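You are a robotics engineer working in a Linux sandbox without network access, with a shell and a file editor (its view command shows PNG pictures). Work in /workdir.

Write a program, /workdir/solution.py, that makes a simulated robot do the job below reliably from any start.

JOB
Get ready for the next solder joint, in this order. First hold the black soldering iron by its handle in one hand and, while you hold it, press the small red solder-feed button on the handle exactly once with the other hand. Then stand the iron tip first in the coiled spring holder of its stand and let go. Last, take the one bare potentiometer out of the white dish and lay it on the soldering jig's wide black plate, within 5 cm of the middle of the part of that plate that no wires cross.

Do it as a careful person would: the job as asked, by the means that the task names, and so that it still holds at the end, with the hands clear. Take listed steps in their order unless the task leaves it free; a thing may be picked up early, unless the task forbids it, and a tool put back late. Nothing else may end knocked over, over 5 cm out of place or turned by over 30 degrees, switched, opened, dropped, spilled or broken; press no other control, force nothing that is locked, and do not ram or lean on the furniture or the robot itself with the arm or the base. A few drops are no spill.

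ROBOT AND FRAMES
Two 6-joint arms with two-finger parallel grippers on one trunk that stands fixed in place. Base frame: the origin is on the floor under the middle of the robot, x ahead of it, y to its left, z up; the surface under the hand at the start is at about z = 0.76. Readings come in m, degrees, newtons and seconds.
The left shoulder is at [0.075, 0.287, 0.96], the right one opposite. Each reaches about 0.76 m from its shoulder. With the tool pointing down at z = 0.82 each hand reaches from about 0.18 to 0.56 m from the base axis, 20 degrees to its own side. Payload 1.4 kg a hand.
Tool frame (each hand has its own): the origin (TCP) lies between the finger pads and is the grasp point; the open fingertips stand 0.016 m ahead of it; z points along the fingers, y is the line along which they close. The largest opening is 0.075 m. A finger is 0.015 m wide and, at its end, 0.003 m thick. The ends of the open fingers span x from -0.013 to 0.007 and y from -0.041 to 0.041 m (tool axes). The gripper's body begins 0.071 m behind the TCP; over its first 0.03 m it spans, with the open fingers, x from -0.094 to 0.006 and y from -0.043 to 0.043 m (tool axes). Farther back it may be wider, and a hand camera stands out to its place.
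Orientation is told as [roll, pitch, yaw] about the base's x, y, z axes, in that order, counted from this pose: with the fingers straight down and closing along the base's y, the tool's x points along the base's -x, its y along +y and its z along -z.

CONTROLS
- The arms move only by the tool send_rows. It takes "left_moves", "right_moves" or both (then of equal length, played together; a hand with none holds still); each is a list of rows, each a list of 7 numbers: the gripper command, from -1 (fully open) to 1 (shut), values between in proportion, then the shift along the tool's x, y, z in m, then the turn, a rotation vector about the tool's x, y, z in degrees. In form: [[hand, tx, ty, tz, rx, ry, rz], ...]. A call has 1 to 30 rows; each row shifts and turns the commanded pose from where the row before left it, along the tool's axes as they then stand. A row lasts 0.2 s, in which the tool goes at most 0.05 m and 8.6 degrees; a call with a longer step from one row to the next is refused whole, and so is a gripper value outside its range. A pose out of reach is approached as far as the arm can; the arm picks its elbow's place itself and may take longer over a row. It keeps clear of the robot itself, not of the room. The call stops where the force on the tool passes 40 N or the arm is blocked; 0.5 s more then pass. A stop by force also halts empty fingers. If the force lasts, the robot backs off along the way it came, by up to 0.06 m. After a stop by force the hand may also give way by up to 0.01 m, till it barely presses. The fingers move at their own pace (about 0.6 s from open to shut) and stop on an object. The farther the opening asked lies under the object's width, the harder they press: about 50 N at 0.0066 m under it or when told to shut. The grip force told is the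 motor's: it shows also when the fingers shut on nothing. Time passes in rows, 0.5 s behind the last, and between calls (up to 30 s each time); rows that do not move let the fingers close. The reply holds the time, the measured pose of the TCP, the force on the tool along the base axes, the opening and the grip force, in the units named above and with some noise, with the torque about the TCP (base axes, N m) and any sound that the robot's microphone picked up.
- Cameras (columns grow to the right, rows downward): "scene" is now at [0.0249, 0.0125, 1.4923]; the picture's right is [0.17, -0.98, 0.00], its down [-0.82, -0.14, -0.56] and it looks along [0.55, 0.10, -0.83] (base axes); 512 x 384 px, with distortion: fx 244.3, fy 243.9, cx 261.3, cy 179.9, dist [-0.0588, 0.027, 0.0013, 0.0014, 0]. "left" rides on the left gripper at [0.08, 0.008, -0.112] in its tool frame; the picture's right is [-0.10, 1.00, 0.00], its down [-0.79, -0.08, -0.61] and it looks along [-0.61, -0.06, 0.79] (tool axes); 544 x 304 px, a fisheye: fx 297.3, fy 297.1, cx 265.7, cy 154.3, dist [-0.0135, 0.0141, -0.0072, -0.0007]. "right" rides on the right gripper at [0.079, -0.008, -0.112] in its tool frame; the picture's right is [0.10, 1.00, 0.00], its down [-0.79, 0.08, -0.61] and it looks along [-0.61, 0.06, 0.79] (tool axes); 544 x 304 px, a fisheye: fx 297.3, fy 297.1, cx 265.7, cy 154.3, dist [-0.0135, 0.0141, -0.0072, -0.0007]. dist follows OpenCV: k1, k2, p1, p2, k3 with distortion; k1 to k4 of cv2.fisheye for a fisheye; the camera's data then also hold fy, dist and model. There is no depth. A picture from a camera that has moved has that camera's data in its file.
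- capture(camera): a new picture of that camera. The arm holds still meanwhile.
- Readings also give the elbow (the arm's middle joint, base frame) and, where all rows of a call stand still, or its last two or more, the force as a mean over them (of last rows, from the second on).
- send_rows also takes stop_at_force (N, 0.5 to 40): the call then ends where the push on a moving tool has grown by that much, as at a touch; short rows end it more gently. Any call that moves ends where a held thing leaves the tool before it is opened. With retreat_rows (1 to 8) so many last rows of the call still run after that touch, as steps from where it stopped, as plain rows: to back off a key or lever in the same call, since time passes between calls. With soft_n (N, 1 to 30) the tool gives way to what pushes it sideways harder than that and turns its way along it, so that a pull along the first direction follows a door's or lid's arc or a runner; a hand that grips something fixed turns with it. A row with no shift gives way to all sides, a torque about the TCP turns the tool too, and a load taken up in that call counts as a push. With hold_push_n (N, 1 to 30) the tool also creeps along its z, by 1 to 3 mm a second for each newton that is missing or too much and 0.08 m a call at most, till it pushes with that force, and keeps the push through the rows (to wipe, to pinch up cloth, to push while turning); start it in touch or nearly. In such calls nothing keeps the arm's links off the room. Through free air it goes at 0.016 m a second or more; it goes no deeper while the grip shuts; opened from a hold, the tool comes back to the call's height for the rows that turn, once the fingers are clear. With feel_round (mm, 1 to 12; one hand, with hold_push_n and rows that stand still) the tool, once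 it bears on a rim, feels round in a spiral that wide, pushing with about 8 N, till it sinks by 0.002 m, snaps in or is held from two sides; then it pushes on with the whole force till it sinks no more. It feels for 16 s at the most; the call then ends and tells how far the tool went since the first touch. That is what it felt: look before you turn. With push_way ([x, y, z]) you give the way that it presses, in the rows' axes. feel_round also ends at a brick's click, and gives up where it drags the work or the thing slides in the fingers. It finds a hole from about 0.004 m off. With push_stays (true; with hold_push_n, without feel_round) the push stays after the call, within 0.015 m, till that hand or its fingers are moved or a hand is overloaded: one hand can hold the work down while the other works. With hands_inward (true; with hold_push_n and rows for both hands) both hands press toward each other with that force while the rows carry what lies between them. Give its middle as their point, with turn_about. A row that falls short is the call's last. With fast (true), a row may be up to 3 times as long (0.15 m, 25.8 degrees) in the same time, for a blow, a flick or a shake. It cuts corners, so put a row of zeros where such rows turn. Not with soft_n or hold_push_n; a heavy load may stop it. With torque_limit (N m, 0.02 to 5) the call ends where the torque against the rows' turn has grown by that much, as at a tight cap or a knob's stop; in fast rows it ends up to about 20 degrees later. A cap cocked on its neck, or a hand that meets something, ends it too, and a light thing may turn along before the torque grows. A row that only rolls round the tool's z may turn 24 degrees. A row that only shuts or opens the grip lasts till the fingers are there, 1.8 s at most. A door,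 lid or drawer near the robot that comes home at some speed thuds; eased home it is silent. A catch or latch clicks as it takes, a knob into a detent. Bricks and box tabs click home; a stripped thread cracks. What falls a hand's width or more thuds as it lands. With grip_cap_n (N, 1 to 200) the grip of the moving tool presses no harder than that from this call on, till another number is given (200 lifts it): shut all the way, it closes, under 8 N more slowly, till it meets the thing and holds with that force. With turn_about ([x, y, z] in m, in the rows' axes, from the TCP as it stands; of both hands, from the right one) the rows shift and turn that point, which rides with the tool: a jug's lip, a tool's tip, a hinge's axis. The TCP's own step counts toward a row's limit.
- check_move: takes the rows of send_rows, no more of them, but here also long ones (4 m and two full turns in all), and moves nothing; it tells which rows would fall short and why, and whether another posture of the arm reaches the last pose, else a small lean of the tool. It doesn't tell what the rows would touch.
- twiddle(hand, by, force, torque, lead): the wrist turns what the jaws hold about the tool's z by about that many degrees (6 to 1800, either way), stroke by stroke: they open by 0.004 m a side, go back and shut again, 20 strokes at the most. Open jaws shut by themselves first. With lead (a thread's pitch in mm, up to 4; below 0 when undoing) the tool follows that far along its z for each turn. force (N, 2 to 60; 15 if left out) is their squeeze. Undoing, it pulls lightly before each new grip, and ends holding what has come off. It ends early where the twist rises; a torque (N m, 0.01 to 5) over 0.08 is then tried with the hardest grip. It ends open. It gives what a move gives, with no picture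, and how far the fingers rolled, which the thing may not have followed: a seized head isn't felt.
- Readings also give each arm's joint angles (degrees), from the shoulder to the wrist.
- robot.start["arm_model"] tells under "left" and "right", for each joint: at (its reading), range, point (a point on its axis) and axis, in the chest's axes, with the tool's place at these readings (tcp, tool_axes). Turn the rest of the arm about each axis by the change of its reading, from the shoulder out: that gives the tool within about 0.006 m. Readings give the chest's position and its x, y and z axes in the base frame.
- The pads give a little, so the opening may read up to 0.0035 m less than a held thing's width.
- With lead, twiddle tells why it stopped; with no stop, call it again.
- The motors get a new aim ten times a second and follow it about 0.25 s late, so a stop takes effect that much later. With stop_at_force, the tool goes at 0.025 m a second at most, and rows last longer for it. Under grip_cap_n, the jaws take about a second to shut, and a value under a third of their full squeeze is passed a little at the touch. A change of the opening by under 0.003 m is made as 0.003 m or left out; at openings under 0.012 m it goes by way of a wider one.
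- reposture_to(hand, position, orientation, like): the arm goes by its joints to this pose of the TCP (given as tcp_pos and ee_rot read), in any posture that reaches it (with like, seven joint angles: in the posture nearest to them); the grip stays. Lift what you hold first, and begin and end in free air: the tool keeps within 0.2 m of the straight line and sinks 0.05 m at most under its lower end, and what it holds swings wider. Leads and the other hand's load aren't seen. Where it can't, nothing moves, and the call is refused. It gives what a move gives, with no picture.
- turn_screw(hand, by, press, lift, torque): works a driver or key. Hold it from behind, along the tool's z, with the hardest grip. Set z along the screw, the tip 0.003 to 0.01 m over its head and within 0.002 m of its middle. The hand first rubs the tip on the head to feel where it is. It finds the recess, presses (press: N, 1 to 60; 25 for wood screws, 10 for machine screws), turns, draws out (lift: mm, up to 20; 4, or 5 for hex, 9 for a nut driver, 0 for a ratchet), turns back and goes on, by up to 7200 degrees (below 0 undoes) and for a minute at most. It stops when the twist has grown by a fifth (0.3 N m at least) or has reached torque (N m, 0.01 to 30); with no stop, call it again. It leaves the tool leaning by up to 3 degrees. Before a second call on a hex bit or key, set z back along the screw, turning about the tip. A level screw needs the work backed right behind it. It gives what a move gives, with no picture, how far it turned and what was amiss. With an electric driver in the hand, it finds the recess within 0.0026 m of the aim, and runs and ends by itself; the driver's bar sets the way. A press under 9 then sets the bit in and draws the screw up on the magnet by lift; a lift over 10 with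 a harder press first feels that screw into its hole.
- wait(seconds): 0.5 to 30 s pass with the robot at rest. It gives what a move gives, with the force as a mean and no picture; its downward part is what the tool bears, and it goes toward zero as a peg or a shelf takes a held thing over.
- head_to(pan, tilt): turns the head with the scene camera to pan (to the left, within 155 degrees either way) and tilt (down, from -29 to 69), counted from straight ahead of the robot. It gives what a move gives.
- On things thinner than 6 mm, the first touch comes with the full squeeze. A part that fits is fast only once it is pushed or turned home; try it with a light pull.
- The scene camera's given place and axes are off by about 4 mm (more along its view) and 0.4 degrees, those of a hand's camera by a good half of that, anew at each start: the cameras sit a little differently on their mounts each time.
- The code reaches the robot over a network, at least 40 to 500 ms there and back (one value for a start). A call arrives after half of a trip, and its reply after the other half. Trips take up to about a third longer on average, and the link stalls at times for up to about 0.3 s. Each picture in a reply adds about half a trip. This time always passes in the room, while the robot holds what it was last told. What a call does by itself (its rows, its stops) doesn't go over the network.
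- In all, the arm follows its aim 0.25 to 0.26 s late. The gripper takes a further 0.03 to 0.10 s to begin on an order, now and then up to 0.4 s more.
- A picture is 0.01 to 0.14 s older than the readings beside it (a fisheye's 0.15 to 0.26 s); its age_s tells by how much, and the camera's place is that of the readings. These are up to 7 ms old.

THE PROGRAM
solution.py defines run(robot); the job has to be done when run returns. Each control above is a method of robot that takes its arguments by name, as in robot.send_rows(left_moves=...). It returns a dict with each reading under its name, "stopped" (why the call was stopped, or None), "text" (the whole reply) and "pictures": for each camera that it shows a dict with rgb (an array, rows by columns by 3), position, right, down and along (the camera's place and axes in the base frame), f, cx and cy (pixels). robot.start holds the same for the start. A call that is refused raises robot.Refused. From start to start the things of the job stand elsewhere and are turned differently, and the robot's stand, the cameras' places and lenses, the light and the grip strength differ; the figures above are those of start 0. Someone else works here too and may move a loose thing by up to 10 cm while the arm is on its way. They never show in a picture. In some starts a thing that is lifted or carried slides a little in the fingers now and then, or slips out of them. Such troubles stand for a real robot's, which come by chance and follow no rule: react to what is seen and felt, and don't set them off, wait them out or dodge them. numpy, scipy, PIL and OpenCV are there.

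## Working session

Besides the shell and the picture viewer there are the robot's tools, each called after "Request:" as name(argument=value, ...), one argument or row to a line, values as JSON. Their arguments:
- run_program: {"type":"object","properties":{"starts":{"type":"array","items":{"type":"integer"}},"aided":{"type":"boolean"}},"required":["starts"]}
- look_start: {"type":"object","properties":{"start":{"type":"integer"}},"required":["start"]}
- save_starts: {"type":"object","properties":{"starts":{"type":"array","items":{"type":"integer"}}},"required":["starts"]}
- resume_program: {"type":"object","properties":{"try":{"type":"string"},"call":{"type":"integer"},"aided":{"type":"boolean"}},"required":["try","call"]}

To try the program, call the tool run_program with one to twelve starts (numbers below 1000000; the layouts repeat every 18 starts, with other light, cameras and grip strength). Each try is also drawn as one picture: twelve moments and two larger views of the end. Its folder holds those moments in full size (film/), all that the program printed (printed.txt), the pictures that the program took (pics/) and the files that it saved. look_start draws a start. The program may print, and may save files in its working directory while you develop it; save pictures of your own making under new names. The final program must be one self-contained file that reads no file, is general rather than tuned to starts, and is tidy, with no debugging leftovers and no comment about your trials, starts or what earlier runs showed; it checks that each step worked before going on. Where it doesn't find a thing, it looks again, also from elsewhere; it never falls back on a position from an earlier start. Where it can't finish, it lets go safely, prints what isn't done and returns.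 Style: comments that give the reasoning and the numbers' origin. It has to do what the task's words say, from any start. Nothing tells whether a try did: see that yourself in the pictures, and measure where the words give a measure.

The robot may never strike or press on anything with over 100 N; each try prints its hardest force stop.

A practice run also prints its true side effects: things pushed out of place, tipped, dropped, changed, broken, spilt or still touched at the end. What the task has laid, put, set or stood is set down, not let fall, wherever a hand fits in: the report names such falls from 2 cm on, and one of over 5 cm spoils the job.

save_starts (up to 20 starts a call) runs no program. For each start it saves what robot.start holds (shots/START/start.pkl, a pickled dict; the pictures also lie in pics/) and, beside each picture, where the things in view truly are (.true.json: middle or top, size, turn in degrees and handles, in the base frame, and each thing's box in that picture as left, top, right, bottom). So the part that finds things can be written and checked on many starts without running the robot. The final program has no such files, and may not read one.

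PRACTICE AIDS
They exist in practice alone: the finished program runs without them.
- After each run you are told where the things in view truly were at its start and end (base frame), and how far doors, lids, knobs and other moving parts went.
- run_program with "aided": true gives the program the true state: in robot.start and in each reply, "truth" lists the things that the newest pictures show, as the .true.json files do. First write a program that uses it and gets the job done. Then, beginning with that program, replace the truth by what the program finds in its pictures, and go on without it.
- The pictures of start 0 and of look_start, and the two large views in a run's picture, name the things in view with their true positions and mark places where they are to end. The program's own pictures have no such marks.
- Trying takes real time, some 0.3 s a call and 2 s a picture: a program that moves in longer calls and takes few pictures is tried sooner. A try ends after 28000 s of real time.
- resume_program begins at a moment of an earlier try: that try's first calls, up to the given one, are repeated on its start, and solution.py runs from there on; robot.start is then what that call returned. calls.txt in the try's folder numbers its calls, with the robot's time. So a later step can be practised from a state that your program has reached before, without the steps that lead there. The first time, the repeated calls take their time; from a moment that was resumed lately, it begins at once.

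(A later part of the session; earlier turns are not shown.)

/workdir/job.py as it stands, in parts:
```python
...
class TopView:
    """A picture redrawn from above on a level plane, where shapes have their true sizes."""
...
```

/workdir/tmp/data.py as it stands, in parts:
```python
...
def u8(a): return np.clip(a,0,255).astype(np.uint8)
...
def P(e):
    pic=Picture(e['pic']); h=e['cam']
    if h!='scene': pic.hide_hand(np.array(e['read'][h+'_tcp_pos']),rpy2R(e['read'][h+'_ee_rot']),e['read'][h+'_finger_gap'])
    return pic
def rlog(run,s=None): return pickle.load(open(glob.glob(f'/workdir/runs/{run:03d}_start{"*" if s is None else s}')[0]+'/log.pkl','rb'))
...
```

```bash
cd /workdir && cat src/a_geom.py src/b_vision.py
```

```text
"""Get ready for the next solder joint.

The right hand picks the iron up, the left presses its feed button once, the right stands the
iron in its coil, and the left moves the potentiometer from the dish to the jig's plate.

The head camera is coarse but true, so it says roughly where things are. The hands truly lie
millimetres and degrees from their readings, so each fine step is measured with a hand camera,
between the very two things that have to meet.
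"""
import contextlib
import copy

import cv2
import numpy as np
from scipy.spatial.transform import Rotation

UP = np.array([0.0, 0.0, 1.0])

# Sizes and heights of the things (m), measured on the bench, whose top is at 0.76.
BENCH_Z = 0.76
IRON_Z = 0.771           # the lying iron's axis
BUTTON_OVER_AXIS = 0.013
TIP_AHEAD = 0.114        # from the button's middle to the tip
MOUTH_Z = 0.842          # the coil's top turn
MOUTH_RADIUS = 0.013
COIL_DEPTH = 0.067       # from the mouth down to where the tip rests
POT_Z = 0.773            # the middle of the potentiometer's can, which is 0.014 wide
DISH_Z = 0.763           # the dish's floor
PLATE_Z = 0.779

# The robot's hands, in tool axes.
FULL_OPENING = 0.075
FINGERTIP = np.array([-0.003, 0.0, 0.016])    # the middle of the shut fingers' end
FLANK = np.array([-0.006, -0.005, -0.005])    # the outside of one shut finger
HAND_CAMERA = np.array([0.08, 0.008, -0.112])


class Trouble(Exception):
    """A step didn't work out; the text says what was seen or felt."""


# ---------------------------------------------------------------------------- geometry

def unit(v):
    v = np.asarray(v, float)
    return v / np.linalg.norm(v, axis=-1, keepdims=True)


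def flat(v):
    return np.asarray(v, float) * [1, 1, 0]


def level(degrees):
    """The level unit vector with this heading."""
    return np.array([np.cos(np.radians(degrees)), np.sin(np.radians(degrees)), 0.0])


def heading(v):
    return np.degrees(np.arctan2(v[1], v[0]))


def turned(axis, degrees):
    return cv2.Rodrigues(unit(axis) * np.radians(degrees))[0]


def turn_between(a, b):
    """The rotation vector (degrees, in a's axes) that takes orientation a to b."""
    return Rotation.from_matrix(a.T @ b).as_rotvec(degrees=True)


def tool_axes(ahead, above, angle):
    """Tool axes with the fingers `angle` off `ahead`, away from `above`, the camera ahead."""
    c, s = np.cos(np.radians(angle)), np.sin(np.radians(angle))
    x, z = s * ahead + c * above, c * ahead - s * above
    return np.column_stack([x, np.cross(z, x), z])


class Picture:
    """A picture with its camera's lens and place."""

    def __init__(self, data):
        self.rgb = np.asarray(data["rgb"], np.float32)
        self.place = np.array(data["position"], float)
        self.axes = np.array([data["right"], data["down"], data["along"]], float).T
        self.focal = np.array([data["f"], data["fy"]])
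        self.centre = np.array([data["cx"], data["cy"]])
        self.dist = np.array(data["dist"], float)
        self.fisheye = data["model"] == "fisheye"
        self.free = np.ones(self.rgb.shape[:2], np.float32)

    def hide_hand(self, tcp, axes, gap):
        """Mark the pixels that the camera's own fingers and gripper body fill."""
        for side in (-1, 1):
            # A finger is a wedge, from its end to the gripper's body; 2 mm are added all round.
            corners = [(x, side * (gap / 2 + y), z) for z, xs, ys in (
                (0.019, (-0.012, 0.007), (-0.002, 0.006)),
                (-0.055, (-0.05, 0.007), (-0.002, 0.034))) for x in xs for y in ys]
            outline = self.pixel(tcp + np.array(corners) @ axes.T)
            cv2.fillConvexPoly(self.free, cv2.convexHull(np.int32(outline)), 0)
        self.free[int(self.pixel(tcp + axes @ [0, 0, -0.055])[1]):, 80:-80] = 0

    def _bend(self, ideal):
        """The lens: ideal image coordinates (angles, for a fisheye) to distorted ones."""
        a, b = ideal[..., 0], ideal[..., 1]
        r2 = a * a + b * b
        if self.fisheye:
            return ideal * np.polyval([*self.dist[::-1], 1], r2)[..., None]
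        k1, k2, p1, p2, k3 = self.dist
        gain = np.polyval([k3, k2, k1, 1], r2)
        return np.stack([a * gain + 2 * p1 * a * b + p2 * (r2 + 2 * a * a),
                         b * gain + 2 * p2 * a * b + p1 * (r2 + 2 * b * b)], -1)

    def pixel(self, points):
        seen = (np.asarray(points, float) - self.place) @ self.axes
        across, depth = seen[..., :2], seen[..., 2:]
        if self.fisheye:
            radius = np.linalg.norm(across, axis=-1, keepdims=True) + 1e-12
            ideal = across * np.arctan2(radius, depth) / radius
        else:
            ideal = across / np.maximum(depth, 1e-3)
        return self._bend(ideal) * self.focal + self.centre

    def ray(self, pixels):
        bent = (np.asarray(pixels, float) - self.centre) / self.focal
        ideal = bent.copy()
        for _ in range(8):
            ideal += bent - self._bend(ideal)
        radius = np.linalg.norm(ideal, axis=-1, keepdims=True) + 1e-12
        depth = radius / np.tan(radius) if self.fisheye else np.ones_like(radius)
        return unit(np.concatenate([ideal, depth], -1)) @ self.axes.T

    def at_height(self, pixels, z):
        """Where the pixels' rays meet the level z."""
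        ray = self.ray(pixels)
        return self.place + ray * (z - self.place[2]) / ray[..., 2:]

    def anchor(self, seen_at, true_place):
        """Turn the camera's axes so that what it sees at one place comes to lie at the other."""
        seen, true = unit(seen_at - self.place), unit(true_place - self.place)
        self.axes = cv2.Rodrigues(np.cross(seen, true))[0] @ self.axes

    def sample(self, points):
        """The colours at a grid of points, and how freely each is seen (0 to 1)."""
        at = np.clip(self.pixel(points), -9, 9999).astype(np.float32)
        return [cv2.remap(image, at[..., 0], at[..., 1], cv2.INTER_LINEAR)
                for image in (self.rgb, self.free)]


# ------------------------------------------------------------------------------ vision
# Light and exposure vary, so brightness is only compared by ratios (differences of logs).

def shade(rgb):
    """Log brightness. Green parts black things best from the green mat."""
    return np.log(rgb[..., 1] + 6)


def redness(rgb):
    """About 0 for grey, 0.2 for brass or cardboard, 0.4 and more for the button."""
    red, other = rgb[..., 0], np.maximum(rgb[..., 1], rgb[..., 2])
    return np.maximum(red - other, 0) / (red + other + 12)


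def greenness(rgb):
    """About 0 for grey, 0.3 and more for the mat."""
    return (rgb[..., 1] - rgb[..., 0]) / (rgb[..., 1] + rgb[..., 0] + 12)


class TopView:
    """A picture redrawn from above on a level plane, where shapes have their true sizes."""

    def __init__(self, picture, middle, half, z, step):
        self.step = step
        nx, ny = (np.broadcast_to(half, 2) / step).astype(int)
        x, y = np.mgrid[-nx:nx + 1, -ny:ny + 1] * step
        self.points = np.stack([x + middle[0], y + middle[1], np.full(x.shape, z)], -1)
        self.picture = picture
        self.rgb, free = picture.sample(self.points)
        self.seen = (free > 0.99).astype(np.float32)

    def stencil(self, half, degrees=0.0):
        """Coordinates along and across a heading, from which to cut shapes."""
        n = int(half / self.step) + 1
        x, y = np.mgrid[-n:n + 1, -n:n + 1] * self.step
        c, s, _ = level(degrees)
        return c * x + s * y, c * y - s * x

    def mean(self, image, shape):
        """The image's mean over the shape put at each point; NaN if mostly unseen."""
        kernel = shape.astype(np.float32) / shape.sum()
        total, part = (cv2.filter2D(a.astype(np.float32), -1, kernel,
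                                    borderType=cv2.BORDER_CONSTANT)
                       for a in (image * self.seen, self.seen))
        return np.where(part > 0.3, total / np.maximum(part, 0.3), np.nan)

    def ring(self, image, inner, outer, sectors=8):
        """The means over the sectors of a ring round each point."""
        u, v = self.stencil(outer)
        sector = (np.arctan2(v, u) / (2 * np.pi) * sectors + 0.5) % sectors // 1
        band = within(np.hypot(u, v), inner, outer)
        return np.array([self.mean(image, band & (sector == i)) for i in range(sectors)])

    def disc(self, image, radius):
        return self.mean(image, np.hypot(*self.stencil(radius)) <= radius)

    def middle(self, weight):
        return np.average(self.points.reshape(-1, 3), 0, weight.ravel() + 1e-12)

    def peaks(self, score, least, apart=0.03):
        """The indices of the score's local peaks over `least`, best first."""
        score = np.nan_to_num(score, nan=-9.0).astype(np.float32)
        size = 2 * int(apart / self.step) + 1
        top = (score == cv2.dilate(score, np.ones((size, size)))) & (score > least)
        return sorted(map(tuple, np.argwhere(top)), key=lambda index: -score[index])


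def within(values, low, high):
    return (values >= low) & (values <= high)


def bench_view(picture, z, step):
    """All of the bench that an arm can reach."""
    return TopView(picture, (0.47, 0.0), (0.33, 0.56), z, step)


def iron_fit(picture, button, degrees):
    """How well an iron with this button fits each heading; about 1 at best.

    The handle is black from 0.085 behind the button to 0.018 before it and 0.019 wide, and
    the feed hose adds 0.007 on its left. A bright band and a brass nut lie 0.02 to 0.05 ahead.
    """
    ahead = np.array([level(d) for d in degrees])[:, None, None]
    left = np.cross(UP, ahead)

    def strip(along, across, measure=shade):
        points = (button - UP * BUTTON_OVER_AXIS + ahead * np.array(along)[:, None, None]
                  + left * np.array(across)[:, None])
        rgb, free = picture.sample(points.reshape(len(degrees), -1, 3))
        return np.where(free > 0.99, measure(rgb), np.nan).reshape(points.shape[:-1]).mean(-1)

    def vote(step):
        # The mat is 0.5 brighter than the handle; white paper counts no more than that.
        return np.nan_to_num(np.clip(step / 0.5, -1, 1), nan=0.2).mean(-1)

    handle = np.r_[-0.085:-0.012:0.004, 0.012:0.018:0.003]
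    black = strip(handle, [-0.0075, -0.005, -0.002, 0.002, 0.005])
    beside_button = np.fmin(black[:, -3], black[:, -1])[:, None]
    return (-0.5 * vote(np.maximum(strip(handle, [0.0], greenness) - 0.12, 0) * 3)
            + 0.4 * vote(strip(handle, [-0.012, -0.014]) - black)
            + 0.2 * vote(strip(handle, [0.020, 0.023]) - black)
            + 0.3 * vote(0.5 - 1.5 * abs(black - beside_button))
            + 0.2 * vote(strip([0.023, 0.025, 0.040, 0.044, 0.048], [-0.002, 0.002]) - beside_button))


def find_irons(view, degrees=np.arange(0.0, 360.0, 1.5)):
    """Red spots on black handles in a view at the button's height: (place, heading), best first."""
    red = redness(view.rgb)
    spot = view.disc(red, 0.004) - np.sort(np.nan_to_num(view.ring(red, 0.011, 0.016)), 0)[-3]
    found = []
    for i, j in view.peaks(spot, 0.07, apart=0.012)[:60]:
        n = int(0.011 / view.step)
        near = np.s_[max(i - n, 0):i + n + 1, max(j - n, 0):j + n + 1]
        weight = np.clip(red[near] - red[near].max() / 2, 0, 0.08) * view.seen[near] + 1e-9
        place = np.average(view.points[near].reshape(-1, 3), 0, weight.ravel())
        fit = iron_fit(view.picture, place, degrees)
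        best = degrees[np.argmax(fit)]
        # The fit's top is a few degrees wide: take its middle.
        off = (degrees - best + 180) % 360 - 180
        weight = np.clip(fit - fit.max() + 0.06, 0, None) * (abs(off) < 15)
        found.append((fit.max() + min(spot[i, j], 0.3), place, best + np.average(off, 0, weight)))
    return [(place, degrees) for score, place, degrees in sorted(found, key=lambda f: -f[0])
            if score > 0.9]


def find_mouth(view):
    """The coil's mouth in a view at its height: a very black disc with a lighter rim; or None."""
    brightness = shade(view.rgb)
    rim = np.sort(view.ring(brightness, 0.014, 0.020), 0)[:3].mean(0)
    core = view.disc(brightness, 0.009)
    # It lies 1.8 and more under its rim and 2.7 under the paper; a spool's hole under 1.5.
    black = core < np.percentile(brightness[view.seen > 0], 97) - 1.9
    for index in view.peaks(np.where(black, rim - core, np.nan), 1.2)[:1]:
        near = np.linalg.norm(view.points - view.points[index], axis=-1) < 0.016
        weight = np.clip((rim[index] + core[index]) / 2 - brightness, 0, 0.4) * near
        return view.middle(weight)
    return None


def find_dish(view):
    """The weighing dish: a pale, even floor in a rim of 0.148 by 0.105. (middle, heading) or None."""
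    brightness = shade(view.rgb)
    slope = [cv2.Sobel(brightness, -1, *order) / 8 for order in ((0, 1), (1, 0))]
    # White on beige, the rim changes by only 0.04 a step: no edge counts for more.
    rough = np.minimum(np.hypot(*slope) / 0.04, 1)
    pale = brightness - np.percentile(brightness, 95)
    headings, scores = np.arange(0, 180, 7.5), []
    for degrees in headings:
        u, v = view.stencil(0.1, degrees)
        c, s, _ = level(degrees)
        along, across = (np.minimum(abs(a * slope[0] + b * slope[1]) / 0.04, 1)
                         for a, b in ((c, s), (-s, c)))
        sides = [view.mean(along, (abs(u - end) < 0.006) & (abs(v) < 0.04))
                 for end in (-0.071, 0.071)]
        sides += [view.mean(across, (abs(v - end) < 0.006) & (abs(u) < 0.06))
                  for end in (-0.05, 0.05)]
        floor = (abs(u) < 0.056) & (abs(v) < 0.034)
        score = np.min(sides, 0) - view.mean(rough, floor)
        scores.append(np.where(view.mean(pale, floor) > -0.35, score, -1))
    scores = np.nan_to_num(scores, nan=-1)
    # The rim of a real dish scores 0.4 and more.
    for index in view.peaks(scores.max(0), 0.28)[:1]:
        return view.points[index], headings[scores.argmax(0)[index]]
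    return None


def find_pots(picture, middle, half, z=POT_Z):
    """Specks like a bare potentiometer round a place: (place, score), best first.

    Such a speck has edges in all directions within 0.011, even ground round it and no red or
    yellow wire. A hand's camera scores the potentiometer 0.35 and more, the head 0.15 and more.
    """
    view = TopView(picture, middle, half + 0.025, z, 0.001)
    brightness = cv2.GaussianBlur(shade(view.rgb + 20), (0, 0), 0.8)
    gx, gy = np.gradient(brightness)
    slope = np.hypot(gx, gy) + 1e-9
    edges = np.clip((slope - 0.012) / 0.036, 0, 1) * cv2.erode(view.seen, np.ones((5, 5)))
    one_way = np.hypot(*(view.disc(edges * part / slope ** 2, 0.011)
                         for part in (gx * gx - gy * gy, 2 * gx * gy)))
    round_about = np.sort(np.nan_to_num(view.ring(edges, 0.017, 0.023)), 0)[3:-1].mean(0)
    wires = 12 * view.disc(np.maximum(redness(view.rgb) - 0.1, 0), 0.018)
    score = view.disc(edges, 0.011) - one_way - round_about - wires
    found = []
    for index in view.peaks(score, 0.1, 0.015):
        place = view.middle(edges * (np.linalg.norm(view.points - view.points[index], axis=-1) < 0.014))
        if np.linalg.norm(flat(place - middle)) < half:
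            found.append((place, score[index]))
    return found


def find_plate(picture):
    """The middle of the wire-free part of the jig's plate, or None.

    The plate is black, 0.088 by 0.186, with the jig's amber strip beside one long edge.
    """
    view = bench_view(picture, PLATE_Z, 0.004)
    brightness = shade(view.rgb)
    dark = (brightness < np.percentile(brightness, 95) - 0.55) & (greenness(view.rgb) < 0.15)
    amber = np.clip((view.rgb[..., 0] - view.rgb[..., 2]) / (view.rgb.sum(-1) + 18) / 0.2, 0, 1)
    headings, scores = np.arange(0, 360, 7.5), []
    for degrees in headings:
        u, v = view.stencil(0.15, degrees)
        long, wide = abs(u) < 0.09, abs(v) < 0.044
        scores.append(view.mean(dark, long & wide)
                      - 0.5 * view.mean(dark, long & within(abs(v), 0.048, 0.06))
                      - 0.3 * view.mean(dark, wide & within(abs(u), 0.097, 0.11))
                      + 0.7 * view.mean(amber, long & within(v, 0.072, 0.105)))
    scores = np.nan_to_num(scores, nan=-1)
    # The jig scores about 1.4, other black things without a red or amber neighbour under 1.
    for index in view.peaks(scores.max(0), 1.1):
        middle, ahead = view.points[index], level(headings[scores.argmax(0)[index]])
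        along, across = np.arange(-0.093, 0.094, 0.002), np.arange(-0.036, 0.037, 0.003)
        face = middle + along[:, None, None] * ahead + across[:, None] * np.cross(UP, ahead)
        red = redness(picture.sample(face)[0]).mean(1)
        ends = np.r_[along[0], along[red > np.percentile(red, 30) + 0.04], along[-1]]
        longest = np.argmax(np.diff(ends))
        if np.diff(ends)[longest] > 0.085:
            return middle + ahead * ends[longest:longest + 2].mean()
    return None


def plate_below(picture, place):
    """Whether a hand's camera sees the black plate all round this place."""
    view = TopView(picture, place, 0.022, PLATE_Z, 0.002)
    dark = shade(view.rgb) < np.percentile(shade(picture.rgb), 95) - 0.55
    share = np.average(dark & (greenness(view.rgb) < 0.15), weights=view.seen + 1e-9)
    log("plate share", share, view.seen.mean())
    return share > 0.5


def flow(before, after):
    """By which pixels the room's corners have shifted between two pictures of a hand's camera."""
    # Local contrast alone is compared, since the exposure may have changed.
    a, b = (np.uint8(np.clip(128 + 150 * (cv2.GaussianBlur(x, (0, 0), 1.2)
                                          - cv2.GaussianBlur(x, (0, 0), 8)), 0, 255))
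            for x in (shade(before.rgb + 15), shade(after.rgb + 15)))
    room = cv2.erode(np.uint8(before.free), np.ones((21, 21)))
    corners = cv2.goodFeaturesToTrack(a, 60, 0.02, 15, mask=room, blockSize=7)
    if corners is None:
        return np.zeros((1, 2))
    return (cv2.calcOpticalFlowPyrLK(a, b, corners, None)[0] - corners)[:, 0]


def red_spot(picture, expected, slack):
    """The button's pixels, at most `slack` from where it is expected, as a mask; or None."""
    rgb = cv2.GaussianBlur(picture.rgb, (0, 0), 0.8)
    # The wires are red too, but thin: the opening takes them out.
    red = ((redness(rgb) > 0.24) & (rgb[..., 1] < 1.35 * rgb[..., 2] + 6)).astype(np.uint8)
    red = cv2.morphologyEx(red, cv2.MORPH_OPEN, np.ones((3, 3)))
    _, labels, stats, middles = cv2.connectedComponentsWithStats(red)
    near = np.linalg.norm(middles - picture.pixel(expected), axis=1) < slack
    # The red switches on the bench are farther off, and so look smaller than the button.
    areas = np.r_[0, (stats[:, cv2.CC_STAT_AREA] * near)[1:]]
    return labels == areas.argmax() if areas.max() >= 25 else None


def pixels_of(mask):
    return np.argwhere(mask)[:, ::-1].astype(float)


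# The iron's front, as rods: from and to (m ahead of the button), radius, and how far each
# end lies to the left. They are the handle, nut, barrel, tip, hose and the solder's feed tube.
IRON_RODS = [(-0.08, 0.036, 0.0095, 0, 0), (0.036, 0.050, 0.006, 0, 0),
             (0.050, 0.100, 0.0027, 0, 0), (0.100, 0.113, 0.001, 0, 0),
             (-0.08, 0.052, 0.003, 0.013, 0.013), (0.052, 0.104, 0.0015, 0.013, 0.003)]


def what_changed(empty, picture, plane):
    """On a grid of points: 1 where something has come into view, -1 where not, 0 if unknown."""
    (then, free), (now, _) = empty.sample(plane), picture.sample(plane)
    then, now = (cv2.GaussianBlur(np.log(rgb + 15), (0, 0), 0.8) for rgb in (then, now))
    # Exposure and the hand's soft shadow change whole rows alike.
    gain = np.median(now - then, axis=1, keepdims=True).astype(np.float32)
    then += cv2.blur(gain, (1, 61)).reshape(-1, 1, 3)
    # A hand's camera may have crept by a pixel, the head's has not.
    slack = np.ones((3, 3) if picture.fisheye else (1, 1))
    change = np.maximum(now - cv2.dilate(then, slack), cv2.erode(then, slack) - now).max(-1)
    change = np.clip((change - 0.14) / 0.08, -1, 1)    # grain stays under 0.08
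    # Before black things the black handle changes nothing.
    black = then.max(-1) < np.log(np.percentile(empty.rgb, 95) / 5 + 15)
    return np.where(black & (change < 0), 0.2 * change, change) * (free > 0.99)


def sight_iron(empty, picture, mouth, tip_height, reach, left, length):
    """The upright iron as one camera sees it over the coil.

    The iron is what has changed since the picture `empty`. Both are redrawn on the upright
    plane through the mouth that faces the camera, and the iron's outline is laid on the change,
    with its tip within `reach` of `tip_height`. Returns the plane's level axis, the iron's offset
    along it at the mouth's height, its lean (m for each m of height), the tip's height over the
    mouth, and how well it matched (1 at best, 0 with no iron).
    """
    step, leans = 0.001, np.arange(-0.36, 0.361, 0.015)
    sight = mouth - picture.place
    across, away = unit(np.cross(sight, UP)), unit(flat(sight))
    steep = -sight[2] / np.linalg.norm(flat(sight))
    # Seen from above, the holding fingers hide more of the iron's length.
    up, side = np.mgrid[-0.012:length - 0.025 * steep:step, -0.03:0.0301:step]
    rods = np.full(up.shape, np.inf)
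    for start, end, radius, left_start, left_end in IRON_RODS:
        for s in np.linspace(0, 1, 80):
            off = left * (left_start + s * (left_end - left_start))
            height = TIP_AHEAD - (start + s * (end - start)) + off @ away * steep
            rods = np.minimum(rods, np.hypot(side - off @ across, (up - height) / steep) - radius)
    # Blur widens the change by about a pixel. A band round the outline has to be unchanged.
    edge = 1.1 * np.linalg.norm(sight) / picture.focal[0]
    outline = np.float32(np.clip((edge - rods) / 0.001, -1, 1) * (rods < edge + 0.006))

    height, side = np.mgrid[tip_height - reach - 0.012:tip_height + reach + length:step,
                            -0.12:0.1201:step]
    change = what_changed(empty, picture, mouth + height[..., None] * UP + side[..., None] * across)
    change = np.float32(change * (height > (MOUTH_RADIUS + 0.003) * steep))    # not the coil
    scores = []
    for lean in leans:
        shear = np.float32([[1, -lean, -lean * height[0, 0] / step - 40], [0, 1, 0]])
        upright = cv2.warpAffine(change, shear, (161, len(change)))
        agreed, known = (cv2.matchTemplate(a, b, cv2.TM_CCORR)[:int(2 * reach / step)]
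                         for a, b in ((upright, outline), (abs(upright), abs(outline))))
        scores.append(agreed / (known + 0.05 * abs(outline).sum()))
    scores = np.array(scores)
    top = np.clip(scores - scores.max() + 0.03, 0, None)
    lean, rise, offset = (np.average(grid, weights=top) for grid in np.indices(scores.shape))
    sight_iron.debug = (change, outline, height, scores)
    return (across, offset * step - 0.05, np.interp(lean, np.arange(len(leans)), leans),
            tip_height - reach + rise * step, scores.max())
```

```bash
cd /workdir && ./v 37 'short|opened|backed|measure|true|joints|creep|While|Not done|stands|blocked' | cut -c1-230 | grep -v 'Refused\|a row' | head -150
```

```text
== /workdir/runs/037_start36
[c23 p4 t25.7] creep [19.  17.  14.6 12.2  9.5  6.8  4.3  2.6 -0.4 -1.1 -1.5]
[c56 p19 t57.8] joints [ 71.3  39.7  95.8 -24.1 127.  -76.4] [ -4.1   8.9 113.   56.9  80.5  95.4]
[c93 p32 t104.1] joints [ 71.3  39.4  96.  -24.5 127.2 -76.6] [ -4.5   8.8 113.1  56.9  79.4  95.6]
[c129 p45 t149.1] joints [ 71.   39.9  95.  -24.  127.1 -76.7] [ -4.7   9.2 113.1  56.6  79.1  95.6]
[c167 p58 t196.1] joints [ 71.   40.1  95.1 -24.2 126.9 -76.8] [ -4.5   9.2 113.2  56.5  79.5  95.8]
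[c204 p71 t242.8] joints [ 71.1  39.2  96.5 -24.4 127.1 -76.6] [ -4.5   9.2 113.2  56.7  79.2  95.7]
[c240 p84 t287.6] joints [ 71.1  39.8  95.5 -23.4 127.1 -76.3] [ -4.4   9.3 113.   56.8  79.5  95.7]
[c276 p97 t332.6] joints [ 71.2  39.6  96.1 -24.4 127.2 -76.5] [ -4.5   9.2 113.2  56.5  79.4  95.6]
[c297 p97 t369.2] creep [18.8 16.4 14.2 12.9  9.4  6.2  4.8  2.4  0.3  0.1 -0.1]
[c301 p97 t375.6] Not done: one press of the feed button; it clicked 0 times.
== /workdir/runs/037_start37
[c24 p4 t27.8] creep [19.8 17.7 15.  13.2 10.7  8.9  6.3  4.4  2.   1.2  1.2]
[c50 p15 t56.7] joints [ 74.2  53.5  68.3 -12.3 120.8 -79.6] [-24.8   7.1 115.1  58.8  79.8  85.2]
[c218 p29 t288.3] measure [20.5 -5.   0. ] [-4.6  1.5  0. ] 0.06529 match [0.89 0.72] [0.0678 0.0778]
[c218 p29 t288.3]    true  [18.4229 -5.1616  0.    ] [-6.3729  1.5722  0.    ] 0.06762
[c224 p32 t293.5] measure [ 1.  -0.2  0. ] [-3.3  2.6  0. ] 0.02798 match [0.8  0.82] [0.0254 0.0133]
[c224 p32 t293.5]    true  [-1.366   0.4266  0.    ] [-4.6225  0.945   0.    ] 0.02605
[c229 p35 t299.6] measure [-2.1  8.3  0. ] [-1.7 -7.   0. ] -0.02925 match [0.77 0.75] [-0.0323 -0.0305]
[c229 p35 t299.6]    true  [-2.884   1.3502  0.    ] [-4.6225  0.945   0.    ] -0.02995
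[c244 p35 t315.1] creep [16.9 14.5 11.8  9.3  7.5  5.1  2.6  0.6 -1.2 -3.3 -5.2 -6.9 -7.2 -7.4]
[c244 p35 t315.1] short -0.0003095 [0.4, 0.7, 2.8]
[c245 p36 t315.1]    true  [-2.3853  1.3339  0.    ] [-6.4304  1.6965  0.    ] -0.06636
[c246 p36 t316.5] opened {'soldering iron': [0.48, -0.211, 0.886], 'spring holder': [0.465, -0.215, 0.777], 'tip sponge': [0.437, -0.166, 0.769], 'iron stand': [0.463, -0.194, 0.804]}
[c247 p36 t318.7] backed {'soldering iron': [0.48, -0.211, 0.886], 'spring holder': [0.465, -0.215, 0.777], 'tip sponge': [0.437, -0.166, 0.769]}
[c250 p37 t324.1] stands -0.00584 -5.919 -0.08324 0.7320925
== /workdir/runs/037_start39
[c25 p5 t23.3] creep [18.7 17.8 14.1 11.7  9.5  6.4  4.6  3.3  1.   0.6  0.2]
[c30 p7 t27.5]   * stopped in row 4 (right hand): the held thing left the tool; the commanded pose is now the measured one []
[c30 p7 t27.5] While pressing the iron's button and standing it in its coil: the right hand was stopped: stopped in row 4 (right hand): the held thing left the tool; the commanded pose is now the measured one.
[c55 p12 t50.0] creep [20.  17.  14.9 12.7  9.9  7.8  4.4  2.5  0.8  0.6  0.3]
[c91 p28 t79.6] joints [ 74.1  47.9  78.8 -14.6 129.9 -75.2] [-14.8  11.1 109.8  59.6  80.2  84.9]
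[c125 p38 t120.9] joints [ 74.   49.1  77.2 -13.8 129.6 -75.2] [-14.9  11.1 110.6  58.5  79.4  85. ]
[c156 p48 t158.3] joints [ 74.3  49.3  77.3 -14.5 130.3 -75.1] [-14.9  11.2 110.6  58.9  79.5  85.2]
[c195 p61 t201.0] joints [ 74.1  48.3  79.6 -15.6 129.7 -75.5] [-15.   11.6 110.4  58.7  79.2  84.9]
[c234 p74 t244.4] joints [ 74.1  47.7  80.2 -15.7 129.5 -75.3] [-14.9  11.7 110.3  58.9  79.3  85.2]
[c281 p91 t292.8] joints [ 73.8  50.2  76.2 -14.  129.6 -75.3] [-14.8  11.6 110.4  58.5  79.5  85. ]
[c304 p91 t327.7] creep [19.2 16.3 13.9 10.2  8.7  7.5  5.1  2.8  1.6  1.3  1.1]
[c308 p91 t333.1] Not done: one press of the feed button; it clicked 0 times.
== /workdir/runs/037_start41
[c23 p4 t23.4] creep [19.2 17.1 14.8 12.8 10.7  8.3  6.   4.   2.   1.5  1.3]
[c49 p15 t48.4] joints [ 61.7  50.1  73.5 -15.7 108.8 -84.3] [-10.   24.2  92.8  60.6  80.4 100. ]
[c177 p20 t207.0]   * stopped in row 5 (left hand): the arm was blocked; the commanded pose is now the measured one ['heard: click']
[c177 p20 t207.0] While pressing the iron's button and standing it in its coil: the left hand was stopped: stopped in row 5 (left hand): the arm was blocked; the commanded pose is now the measured one.
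[c200 p29 t236.1] joints [ 61.5  50.7  74.7 -18.1 108.4 -84.1] [-10.   25.2  92.9  60.3  80.3 100.3]
[c343 p43 t419.3] measure [13.1 22.1  0. ] [-4.8 -5.1  0. ] 0.05587 match [0.78 0.83] [0.0517 0.0644]
[c343 p43 t419.3]    true  [11.3162 19.1947  0.    ] [-4.7656 -3.3379  0.    ] 0.05669
[c349 p46 t423.5] measure [-2.   2.3  0. ] [-0.6 -4.4  0. ] 0.01915 match [0.88 0.81] [0.0199 0.0198]
[c349 p46 t423.5]    true  [-3.4102 -1.5745  0.    ] [-1.8725 -0.4694  0.    ] 0.02039
[c354 p49 t428.5] measure [-0.2  0.1  0. ] [-3.8 -1.2  0. ] -0.02618 match [0.82 0.83] [-0.0267 -0.0235]
[c354 p49 t428.5]    true  [-5.0103  1.2316  0.    ] [-1.1744 -1.2509  0.    ] -0.02662
[c370 p49 t443.0] creep [17.  14.  12.9 10.7  7.9  5.6  3.9  1.9 -1.  -2.2 -3.7 -4.9 -6.7 -7.8 -7.9]
[c370 p49 t443.0] short -0.0008777 [-0.6, -0.6, 1.4]
[c371 p50 t443.0]    true  [-4.1733  5.9594  0.    ] [-3.2324 -0.7057  0.    ] -0.06626
[c372 p50 t444.2] opened {'soldering iron': [0.677, -0.161, 0.887], 'spring holder': [0.664, -0.166, 0.777], 'tip sponge': [0.636, -0.118, 0.769], 'iron stand': [0.663, -0.145, 0.804]}
[c373 p50 t446.2] backed {'soldering iron': [0.677, -0.161, 0.887], 'spring holder': [0.664, -0.166, 0.777], 'tip sponge': [0.636, -0.118, 0.769], 'iron stand': [0.663, -0.145, 0.804]}
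[c376 p51 t451.6] stands -0.004026 -6.005 -0.05745 0.8774172
== /workdir/runs/037_start50
[c26 p5 t27.2] creep [20.6 18.5 15.7 13.4 11.2  8.5  7.3  4.2  1.6  0.9  0.9]
[c31 p7 t32.2]   * stopped in row 4 (right hand): the held thing left the tool; the commanded pose is now the measured one []
[c31 p7 t32.2] While pressing the iron's button and standing it in its coil: the right hand was stopped: stopped in row 4 (right hand): the held thing left the tool; the commanded pose is now the measured one.
[c55 p12 t57.9] creep [19.4 17.1 14.8 12.3 10.4  8.1  5.8  3.   1.8  1.7]
[c88 p27 t88.9] joints [ 64.7  39.9  96.4 -26.3 121.1 -79.1] [ -0.7  17.2 102.3  58.7  80.5  99. ]
[c206 p41 t250.8] measure [10.2 13.5  0. ] [-1.6 -2.   0. ] 0.05229 match [0.81 0.75] [0.0503 0.0582]
[c206 p41 t250.8]    true  [11.4147  5.939   0.    ] [0.6074 0.1816 0.    ] 0.0449
[c212 p44 t255.4] measure [1.5 1.5 0. ] [-2.4 -1.4  0. ] 0.01603 match [0.84 0.84] [0.0157 0.0178]
[c212 p44 t255.4]    true  [-0.7982 -2.075   0.    ] [ 1.7517 -0.1953  0.    ] 0.01183
[c217 p47 t260.6] measure [5.7 2.  0. ] [-5.1 -1.6  0. ] -0.01642 match [0.82 0.82] [-0.0162 -0.006 ]
[c217 p47 t260.6]    true  [ 3.532  -0.9474  0.    ] [ 0.3151 -0.3382  0.    ] -0.02
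[c230 p47 t274.6] creep [18.4 15.  12.7 11.5  8.9  7.1  5.   2.5 -0.6 -2.4 -3.4 -3.4]
[c230 p47 t274.6] short 0.00371 [-0.2, -0.1, 2.2]
[c231 p48 t274.6]    true  [-3.6489  2.5439  0.    ] [-0.4351 -1.2005  0.    ] -0.06675
[c232 p48 t275.9] opened {'soldering iron': [0.628, -0.109, 0.886], 'spring holder': [0.614, -0.116, 0.777], 'tip sponge': [0.586, -0.067, 0.769], 'iron stand': [0.613, -0.095, 0.804]}
[c233 p48 t278.0] backed {'soldering iron': [0.628, -0.109, 0.886], 'spring holder': [0.614, -0.116, 0.777], 'tip sponge': [0.586, -0.067, 0.769], 'iron stand': [0.613, -0.095, 0.804]}
[c236 p49 t283.8] stands -0.003331 -8.572 -0.05693 0.82602787
== /workdir/runs/037_start52
[c22 p4 t24.3] creep [19.8 17.4 15.  13.1 11.4  9.3  6.1  4.3  4.1  3.8]
[c55 p19 t55.4] joints [ 65.7  40.   93.4 -23.2 122.  -79. ] [ -0.3  17.9 101.1  59.   80.3  99.5]
[c193 p33 t241.7] measure [4.8 8.7 0. ] [ 0.4 -2.1  0. ] 0.0399 match [0.77 0.85] [0.0394 0.0485]
[c193 p33 t241.7]    true  [3.6038 7.0376 0.    ] [ 3.1459 -1.6921  0.    ] 0.04
[c199 p36 t246.3] measure [-1.8  4.5  0. ] [ 0.1 -2.9  0. ] 0.0213 match [0.81 0.83] [0.0205 0.0228]
[c199 p36 t246.3]    true  [-3.1358  1.4679  0.    ] [ 3.56  -1.294  0.   ] 0.01792
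[c204 p39 t252.0] measure [3.6 3.1 0. ] [-1.  -4.7  0. ] -0.01705 match [0.79 0.89] [-0.0159 -0.0089]
[c204 p39 t252.0]    true  [ 2.5697 -0.1047  0.    ] [ 2.6762 -2.0304  0.    ] -0.01791
[c213 p39 t262.6] creep [16.7 15.1 12.1  9.6  8.   5.8  5.4  5.3]
[c213 p39 t262.6] short 0.01235 [0.5, 0.2, 3.1]
[c214 p40 t262.6]    true  [0.7935 0.8092 0.    ] [ 1.1344 -1.1837  0.    ] -0.05595
[c215 p40 t263.9] opened {'soldering iron': [0.629, -0.113, 0.887], 'spring holder': [0.614, -0.116, 0.777], 'tip sponge': [0.586, -0.068, 0.769], 'iron stand': [0.613, -0.095, 0.804]}
[c216 p40 t266.0] backed {'soldering iron': [0.629, -0.113, 0.887], 'spring holder': [0.614, -0.116, 0.777], 'tip sponge': [0.586, -0.068, 0.769], 'iron stand': [0.613, -0.095, 0.804]}
[c219 p41 t271.7] stands -0.003291 -3.512 -0.05734 0.85045505
== /workdir/runs/037_start56
[c24 p4 t26.5] creep [19.9 17.9 15.7 13.8 11.8  9.2  6.2  4.   2.   1.5  1.3]
[c50 p15 t53.7] joints [ 73.8  52.4  73.  -15.7 120.1 -79.8] [-24.3   7.2 114.9  58.5  79.9  85.8]
[c180 p29 t231.6] measure [29.7  8.8  0. ] [-3.6 -1.8  0. ] 0.04057 match [0.86 0.7 ] [0.0437 0.0655]
[c180 p29 t231.6]    true  [28.4241  7.6887  0.    ] [-4.9649 -0.8991  0.    ] 0.04132
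[c186 p32 t236.4] measure [-2.6  1.   0. ] [-1.7 -0.7  0. ] 0.02104 match [0.87 0.8 ] [0.0198 0.0141]
[c186 p32 t236.4]    true  [-4.2597 -0.3213  0.    ] [-3.2639  0.6746  0.    ] 0.02163
[c191 p35 t241.8] measure [1.4 4.7 0. ] [-1.6 -2.9  0. ] -0.01755 match [0.85 0.82] [-0.0188 -0.0212]
[c191 p35 t241.8]    true  [1.1111 1.1295 0.    ] [-4.2497  0.0824  0.    ] -0.01803
[c207 p35 t257.7] creep [17.5 15.1 12.7 10.7  8.4  5.6  4.7  1.3 -1.  -3.6 -4.9 -6.7 -8.  -8.5 -8.8]
[c207 p35 t257.7] short -0.001772 [-0.5, 0.4, 3.5]
[c208 p36 t257.7]    true  [-3.3252  2.7346  0.    ] [-4.4896 -0.5776  0.    ] -0.06688
[c209 p36 t258.9] opened {'soldering iron': [0.528, -0.208, 0.886], 'spring holder': [0.514, -0.216, 0.777], 'tip sponge': [0.486, -0.167, 0.769], 'iron stand': [0.513, -0.195, 0.804]}
[c210 p36 t261.0] backed {'soldering iron': [0.528, -0.208, 0.886], 'spring holder': [0.514, -0.216, 0.777], 'iron stand': [0.513, -0.195, 0.804]}
[c213 p37 t266.3] stands -0.002132 -11.65 -0.07932 0.69879025
== /workdir/runs/037_start57
[c25 p5 t23.2] creep [19.3 16.4 14.4 12.5 10.2  7.9  5.5  3.2  1.2  0.8  0.7]
[c51 p16 t47.8] joints [ 75.   50.3  74.4 -12.3 130.4 -74.8] [-16.7  10.9 110.3  59.6  80.4  83.1]
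[c88 p30 t88.4] joints [ 74.9  51.9  72.4 -11.4 130.6 -74.9] [-16.7  10.9 110.9  59.1  79.5  83.3]
[c118 p40 t125.2] joints [ 74.8  49.9  75.4 -12.6 130.2 -75. ] [-16.8  11.  110.8  58.8  79.3  83.1]
[c155 p53 t166.5] joints [ 74.8  52.1  72.5 -11.9 130.7 -74.9] [-16.7  11.2 110.8  59.   79.4  83.2]
[c183 p62 t202.2] joints [ 74.9  50.2  74.8 -12.4 130.6 -74.9] [-16.8  11.2 110.8  58.9  79.4  83.4]
[c212 p71 t239.2] joints [ 75.   49.8  75.7 -12.7 130.5 -74.9] [-16.8  11.2 110.9  59.1  79.5  83.3]
[c240 p80 t275.4] joints [ 75.1  50.2  75.4 -13.4 130.7 -74.9] [-16.8  11.3 110.8  59.2  79.4  83.2]
[c260 p80 t307.8] creep [19.3 16.1 14.3 12.7 10.4  7.6  6.4  3.4  1.3  1.   0.5]
[c264 p80 t313.1] Not done: one press of the feed button; it clicked 0 times.
== /workdir/runs/037_start59
[c24 p4 t28.3] creep [19.3 16.3 14.5 12.5 10.3  8.1  5.6  3.2  1.5  1.4  1.4]
[c50 p15 t57.4] joints [ 61.8  50.6  72.9 -15.5 108.6 -84.1] [-10.2  24.5  91.9  61.8  80.4  99.7]
[c195 p29 t261.5] measure [9.6 5.2 0. ] [-3.  -1.8  0. ] 0.0569 match [0.83 0.79] [0.0574 0.0644]
[c195 p29 t261.5]    true  [10.4646  0.7388  0.    ] [-2.7081 -0.2849  0.    ] 0.05357
[c201 p32 t266.6] measure [-0.3  2.1  0. ] [-1.8 -2.   0. ] 0.0228 match [0.87 0.86] [0.0223 0.0195]
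[c201 p32 t266.6]    true  [ 0.8697 -4.0243  0.    ] [-1.4448  0.8564  0.    ] 0.01916
[c206 p35 t272.7] measure [0.9 3.  0. ] [-0.8 -4.5  0. ] -0.02912 match [0.85 0.82] [-0.0292 -0.0283]
[c206 p35 t272.7]    true  [ 1.2614 -0.5322  0.    ] [-1.2045 -0.3467  0.    ] -0.03075
[c220 p35 t287.9] creep [17.9 15.3 13.  10.5  8.4  7.2  4.5  2.2  0.  -2.7 -4.6 -5.1 -5. ]
[c220 p35 t287.9] short 0.002064 [-1.0, -0.8, 1.8]
[c221 p36 t287.9]    true  [-3.2531  2.693   0.    ] [-1.5632 -0.805   0.    ] -0.06662
[c222 p36 t289.4] opened {'soldering iron': [0.678, -0.158, 0.886], 'spring holder': [0.664, -0.166, 0.777], 'tip sponge': [0.636, -0.117, 0.769], 'iron stand': [0.663, -0.145, 0.804]}
[c223 p36 t291.6] backed {'soldering iron': [0.678, -0.158, 0.886], 'spring holder': [0.664, -0.166, 0.777], 'tip sponge': [0.636, -0.117, 0.769], 'iron stand': [0.663, -0.145, 0.804]}
[c226 p37 t297.3] stands -0.00449 -9.237 -0.06069 0.8514481
== /workdir/runs/037_start60
[c23 p4 t32.5] creep [18.4 15.3 14.  11.2  9.   6.2  4.   1.5  1.2  1. ]
[c28 p6 t39.3]   * stopped in row 4 (right hand): the held thing left the tool; the commanded pose is now the measured one []
[c28 p6 t39.3] While pressing the iron's button and standing it in its coil: the right hand was stopped: stopped in row 4 (right hand): the held thing left the tool; the commanded pose is now the measured one.
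[c51 p11 t71.0] creep [16.  13.8 11.6  9.3  6.7  5.   3.   1.   0.9  0.7]
[c77 p22 t106.1] joints [ 77.6  50.7  69.2  -6.3 132.8 -73.5] [-17.3   7.  115.2  58.7  80.4  82.8]
[c108 p31 t160.1] joints [ 77.4  50.   70.4  -7.5 132.6 -73.8] [-17.1   7.2 115.2  58.7  79.7  82.9]
[c141 p40 t216.3] joints [ 77.6  51.5  69.3  -7.3 133.  -73.3] [-17.2   7.7 115.3  58.4  80.6  83.1]
[c171 p49 t269.0] joints [ 77.5  51.   69.7  -7.8 133.2 -73.6] [-17.5   7.5 115.4  58.1  80.1  83. ]
[c217 p66 t337.7] joints [ 77.5  50.9  69.2  -6.7 133.1 -73.3] [-17.1   7.4 115.4  58.5  79.5  83. ]
[c254 p79 t396.7] joints [ 77.7  49.7  72.1  -7.2 133.1 -73.4] [-17.2   7.4 115.2  58.8  79.4  82.5]
[c275 p79 t440.4] creep [18.  16.  13.6 11.1  9.2  6.5  4.5  2.1  1.9  1.8]
[c279 p79 t448.3] Not done: one press of the feed button; it clicked 0 times.
== /workdir/runs/037_start64
[c22 p4 t23.3] creep [16.4 14.  11.4  9.2  6.7  4.3  3.   1.4  0.4  0. ]
[c62 p23 t56.5] joints [ 73.9  48.4  79.9 -16.4 129.8 -75.3] [-14.2   5.7 116.4  58.3  80.   85.6]
[c107 p40 t104.1] joints [ 73.4  48.3  80.2 -16.9 129.1 -75.7] [-13.9   6.1 116.5  57.5  79.5  86.1]
[c153 p57 t152.5] joints [ 73.6  47.7  82.1 -18.1 129.4 -75.5] [-13.9   6.3 116.7  57.8  79.3  86.1]
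[c195 p74 t197.5] joints [ 73.7  47.9  81.8 -17.4 129.6 -75.2] [-14.    6.3 116.6  57.8  79.3  85.9]
```

```bash
cd /workdir && cat tmp/data.py | head -60; cat tmp/ed.py; ./v 36 'hover iron|press at' | cut -c1-120; ls shots | head -50
```

```text
import sys,json,pickle,glob; sys.path.insert(0,'/workdir')
from job import *
from tools import sheet
np.set_printoptions(precision=3,suppress=True,linewidth=170)
SS=[1,2,3,4,5,6,7,9,11,13,15,17]
L={s:pickle.load(open(f'/workdir/runs/008_start{s}/log.pkl','rb')) for s in SS}
def T(s):
    t=json.load(open(f'/workdir/shots/{s%18}/pics/000_scene.true.json')); t=t['things'] if isinstance(t,dict) else t
    d={}
    for x in t: d.setdefault(x['name'],x)
    h=np.array(d['spring holder']['top'])
    return dict(hold=h,mouth=h+[0,0,0.065],pot=h+[-0.044,0.402,-0.004],plate=h+[-0.184,0.211,0.002],dish=h+[-0.044,0.425,0],btn=np.array(d['solder feed button']['centre']),yaw=d['soldering iron']['yaw'])
def load(path):
    d=json.load(open(path[:-4]+'.json')); d['rgb']=cv2.imread(path)[...,::-1].copy(); return Picture(d)
def pics(run,s=None):
    d=glob.glob(f'/workdir/runs/{run:03d}_start{"*" if s is None else s}')[0]
    return sorted(glob.glob(d+'/pics/*.png'))
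def u8(a): return np.clip(a,0,255).astype(np.uint8)
from lib import rpy2R
def P(e):
    pic=Picture(e['pic']); h=e['cam']
    if h!='scene': pic.hide_hand(np.array(e['read'][h+'_tcp_pos']),rpy2R(e['read'][h+'_ee_rot']),e['read'][h+'_finger_gap'])
    return pic
def rlog(run,s=None): return pickle.load(open(glob.glob(f'/workdir/runs/{run:03d}_start{"*" if s is None else s}')[0]+'/log.pkl','rb'))
def show(run,s,idx,out='/workdir/tmp/a.png',cols=3,scale=1,crop=None):
    M=rlog(run,s); sheet([M[i]['pic']['rgb'] for i in idx],out,cols,scale,crop,[f"{i} {M[i]['cam']} {M[i]['tag']}" for i in idx])
def sub(path,old,new):
    s=open(path).read(); assert s.count(old)==1,(path,s.count(old),old[:60]); open(path,'w').write(s.replace(old,new))
def between(path,a,b,new):
    s=open(path).read(); i=s.index(a); j=s.index(b,i) if b else len(s); open(path,'w').write(s[:i]+new+s[j:])
A,B,C,D=['/workdir/src/'+n for n in ('a_geom.py','b_vision.py','c_motion.py','d_job.py')]
== /workdir/runs/036_start54
[c12 p5 t17.1] hover iron [ 0.3563 -0.2072  0.784 ] 109.8
[c43 p12 t59.1] hover iron [ 0.3587 -0.2048  0.784 ] 112
[c62 p14 t83.4] press at [ 0.3798 -0.2478  0.91  ] 80 0
== /workdir/runs/036_start55
[c12 p5 t12.6] hover iron [ 0.2721 -0.3075  0.784 ] 101.2
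[c31 p7 t30.3] press at [ 0.35   -0.3157  0.91  ] 80 0
== /workdir/runs/036_start56
[c12 p5 t13.8] hover iron [ 0.3209 -0.3112  0.784 ] 64.19
[c32 p7 t32.5] press at [ 0.35   -0.3524  0.91  ] 70 0.2413
== /workdir/runs/036_start57
[c14 p6 t12.6] hover iron [ 0.3485 -0.2747  0.784 ] 114.3
[c32 p8 t28.1] press at [ 0.3664 -0.3176  0.91  ] 80 0
[c85 p16 t96.7] press at [ 0.3664 -0.3176  0.91  ] 80 0
== /workdir/runs/036_start58
[c12 p5 t15.0] hover iron [ 0.4227 -0.2336  0.784 ] 112.5
[c30 p7 t35.1] press at [ 0.4383 -0.2785  0.91  ] 80 0
== /workdir/runs/036_start59
[c14 p6 t15.9] hover iron [ 0.4449 -0.2529  0.784 ] 107.2
[c32 p8 t34.9] press at [ 0.454  -0.2983  0.91  ] 70 0
== /workdir/runs/036_start60
[c12 p5 t17.1] hover iron [ 0.3021 -0.3168  0.784 ] 73.72
[c31 p7 t41.9] press at [ 0.35   -0.3209  0.91  ] 80 0
== /workdir/runs/036_start61
[c12 p5 t14.5] hover iron [ 0.4217 -0.1867  0.784 ] 104.7
[c29 p7 t32.3] press at [ 0.4359 -0.2304  0.91  ] 80 0
== /workdir/runs/036_start62
[c12 p5 t14.3] hover iron [ 0.3694 -0.296   0.784 ] 97.72
[c32 p7 t35.0] press at [ 0.3717 -0.342   0.91  ] 70 0.04168
== /workdir/runs/036_start63
[c14 p6 t14.8] hover iron [ 0.3693 -0.2549  0.784 ] 98.89
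[c20 p9 t18.7] hover iron [ 0.3676 -0.2544  0.784 ] 98.17
[c52 p16 t50.8] hover iron [ 0.3661 -0.2535  0.784 ] 101.6
[c56 p18 t53.5] hover iron [ 0.3642 -0.2532  0.784 ] 101.2
[c77 p20 t73.5] press at [ 0.3774 -0.3004  0.91  ] 80 0
== /workdir/runs/036_start64
[c12 p5 t12.8] hover iron [ 0.2981 -0.2533  0.784 ] 82.4
[c29 p7 t28.4] press at [ 0.35   -0.2979  0.91  ] 80 0
== /workdir/runs/036_start65
[c12 p5 t15.4] hover iron [ 0.2917 -0.1639  0.784 ] 106.2
[c32 p7 t38.6] press at [ 0.35   -0.2098  0.91  ] 80 0
0
1
10
11
12
13
14
15
16
17
2
3
4
5
6
7
8
9
```

View /workdir/start0/pics/000_scene.png

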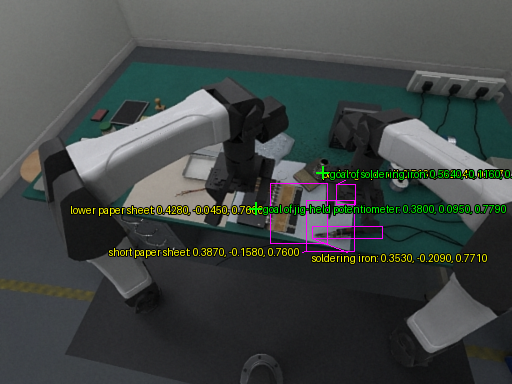

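```bash
cd /workdir && cat > tmp/q.py <<'E'
import sys; sys.path.insert(0,'/workdir/tmp')
from data import *
ims=[]
for s in (60,59,55,56):
    M=rlog(36,s); pic=P(M[1]); v=TopView(pic,(0.45,-0.1),(0.25,0.4),0.765,0.001)
    im=u8(v.rgb*1.3)[::-1,::-1].copy()
    def px(p): return (int((0.3-p[1])*1000),int((0.7-p[0])*1000))
    for x in (0.3,0.4,0.5):
        for y in (-0.3,-0.2,-0.1,0): cv2.circle(im,px((x,y)),2,(255,0,0),-1)
    ims.append(im)
cv2.imwrite('/workdir/tmp/a.png',np.vstack([np.hstack(ims[:2]),np.hstack(ims[2:])])[...,::-1])
E
python tmp/q.py
```

```text
(no output)
```

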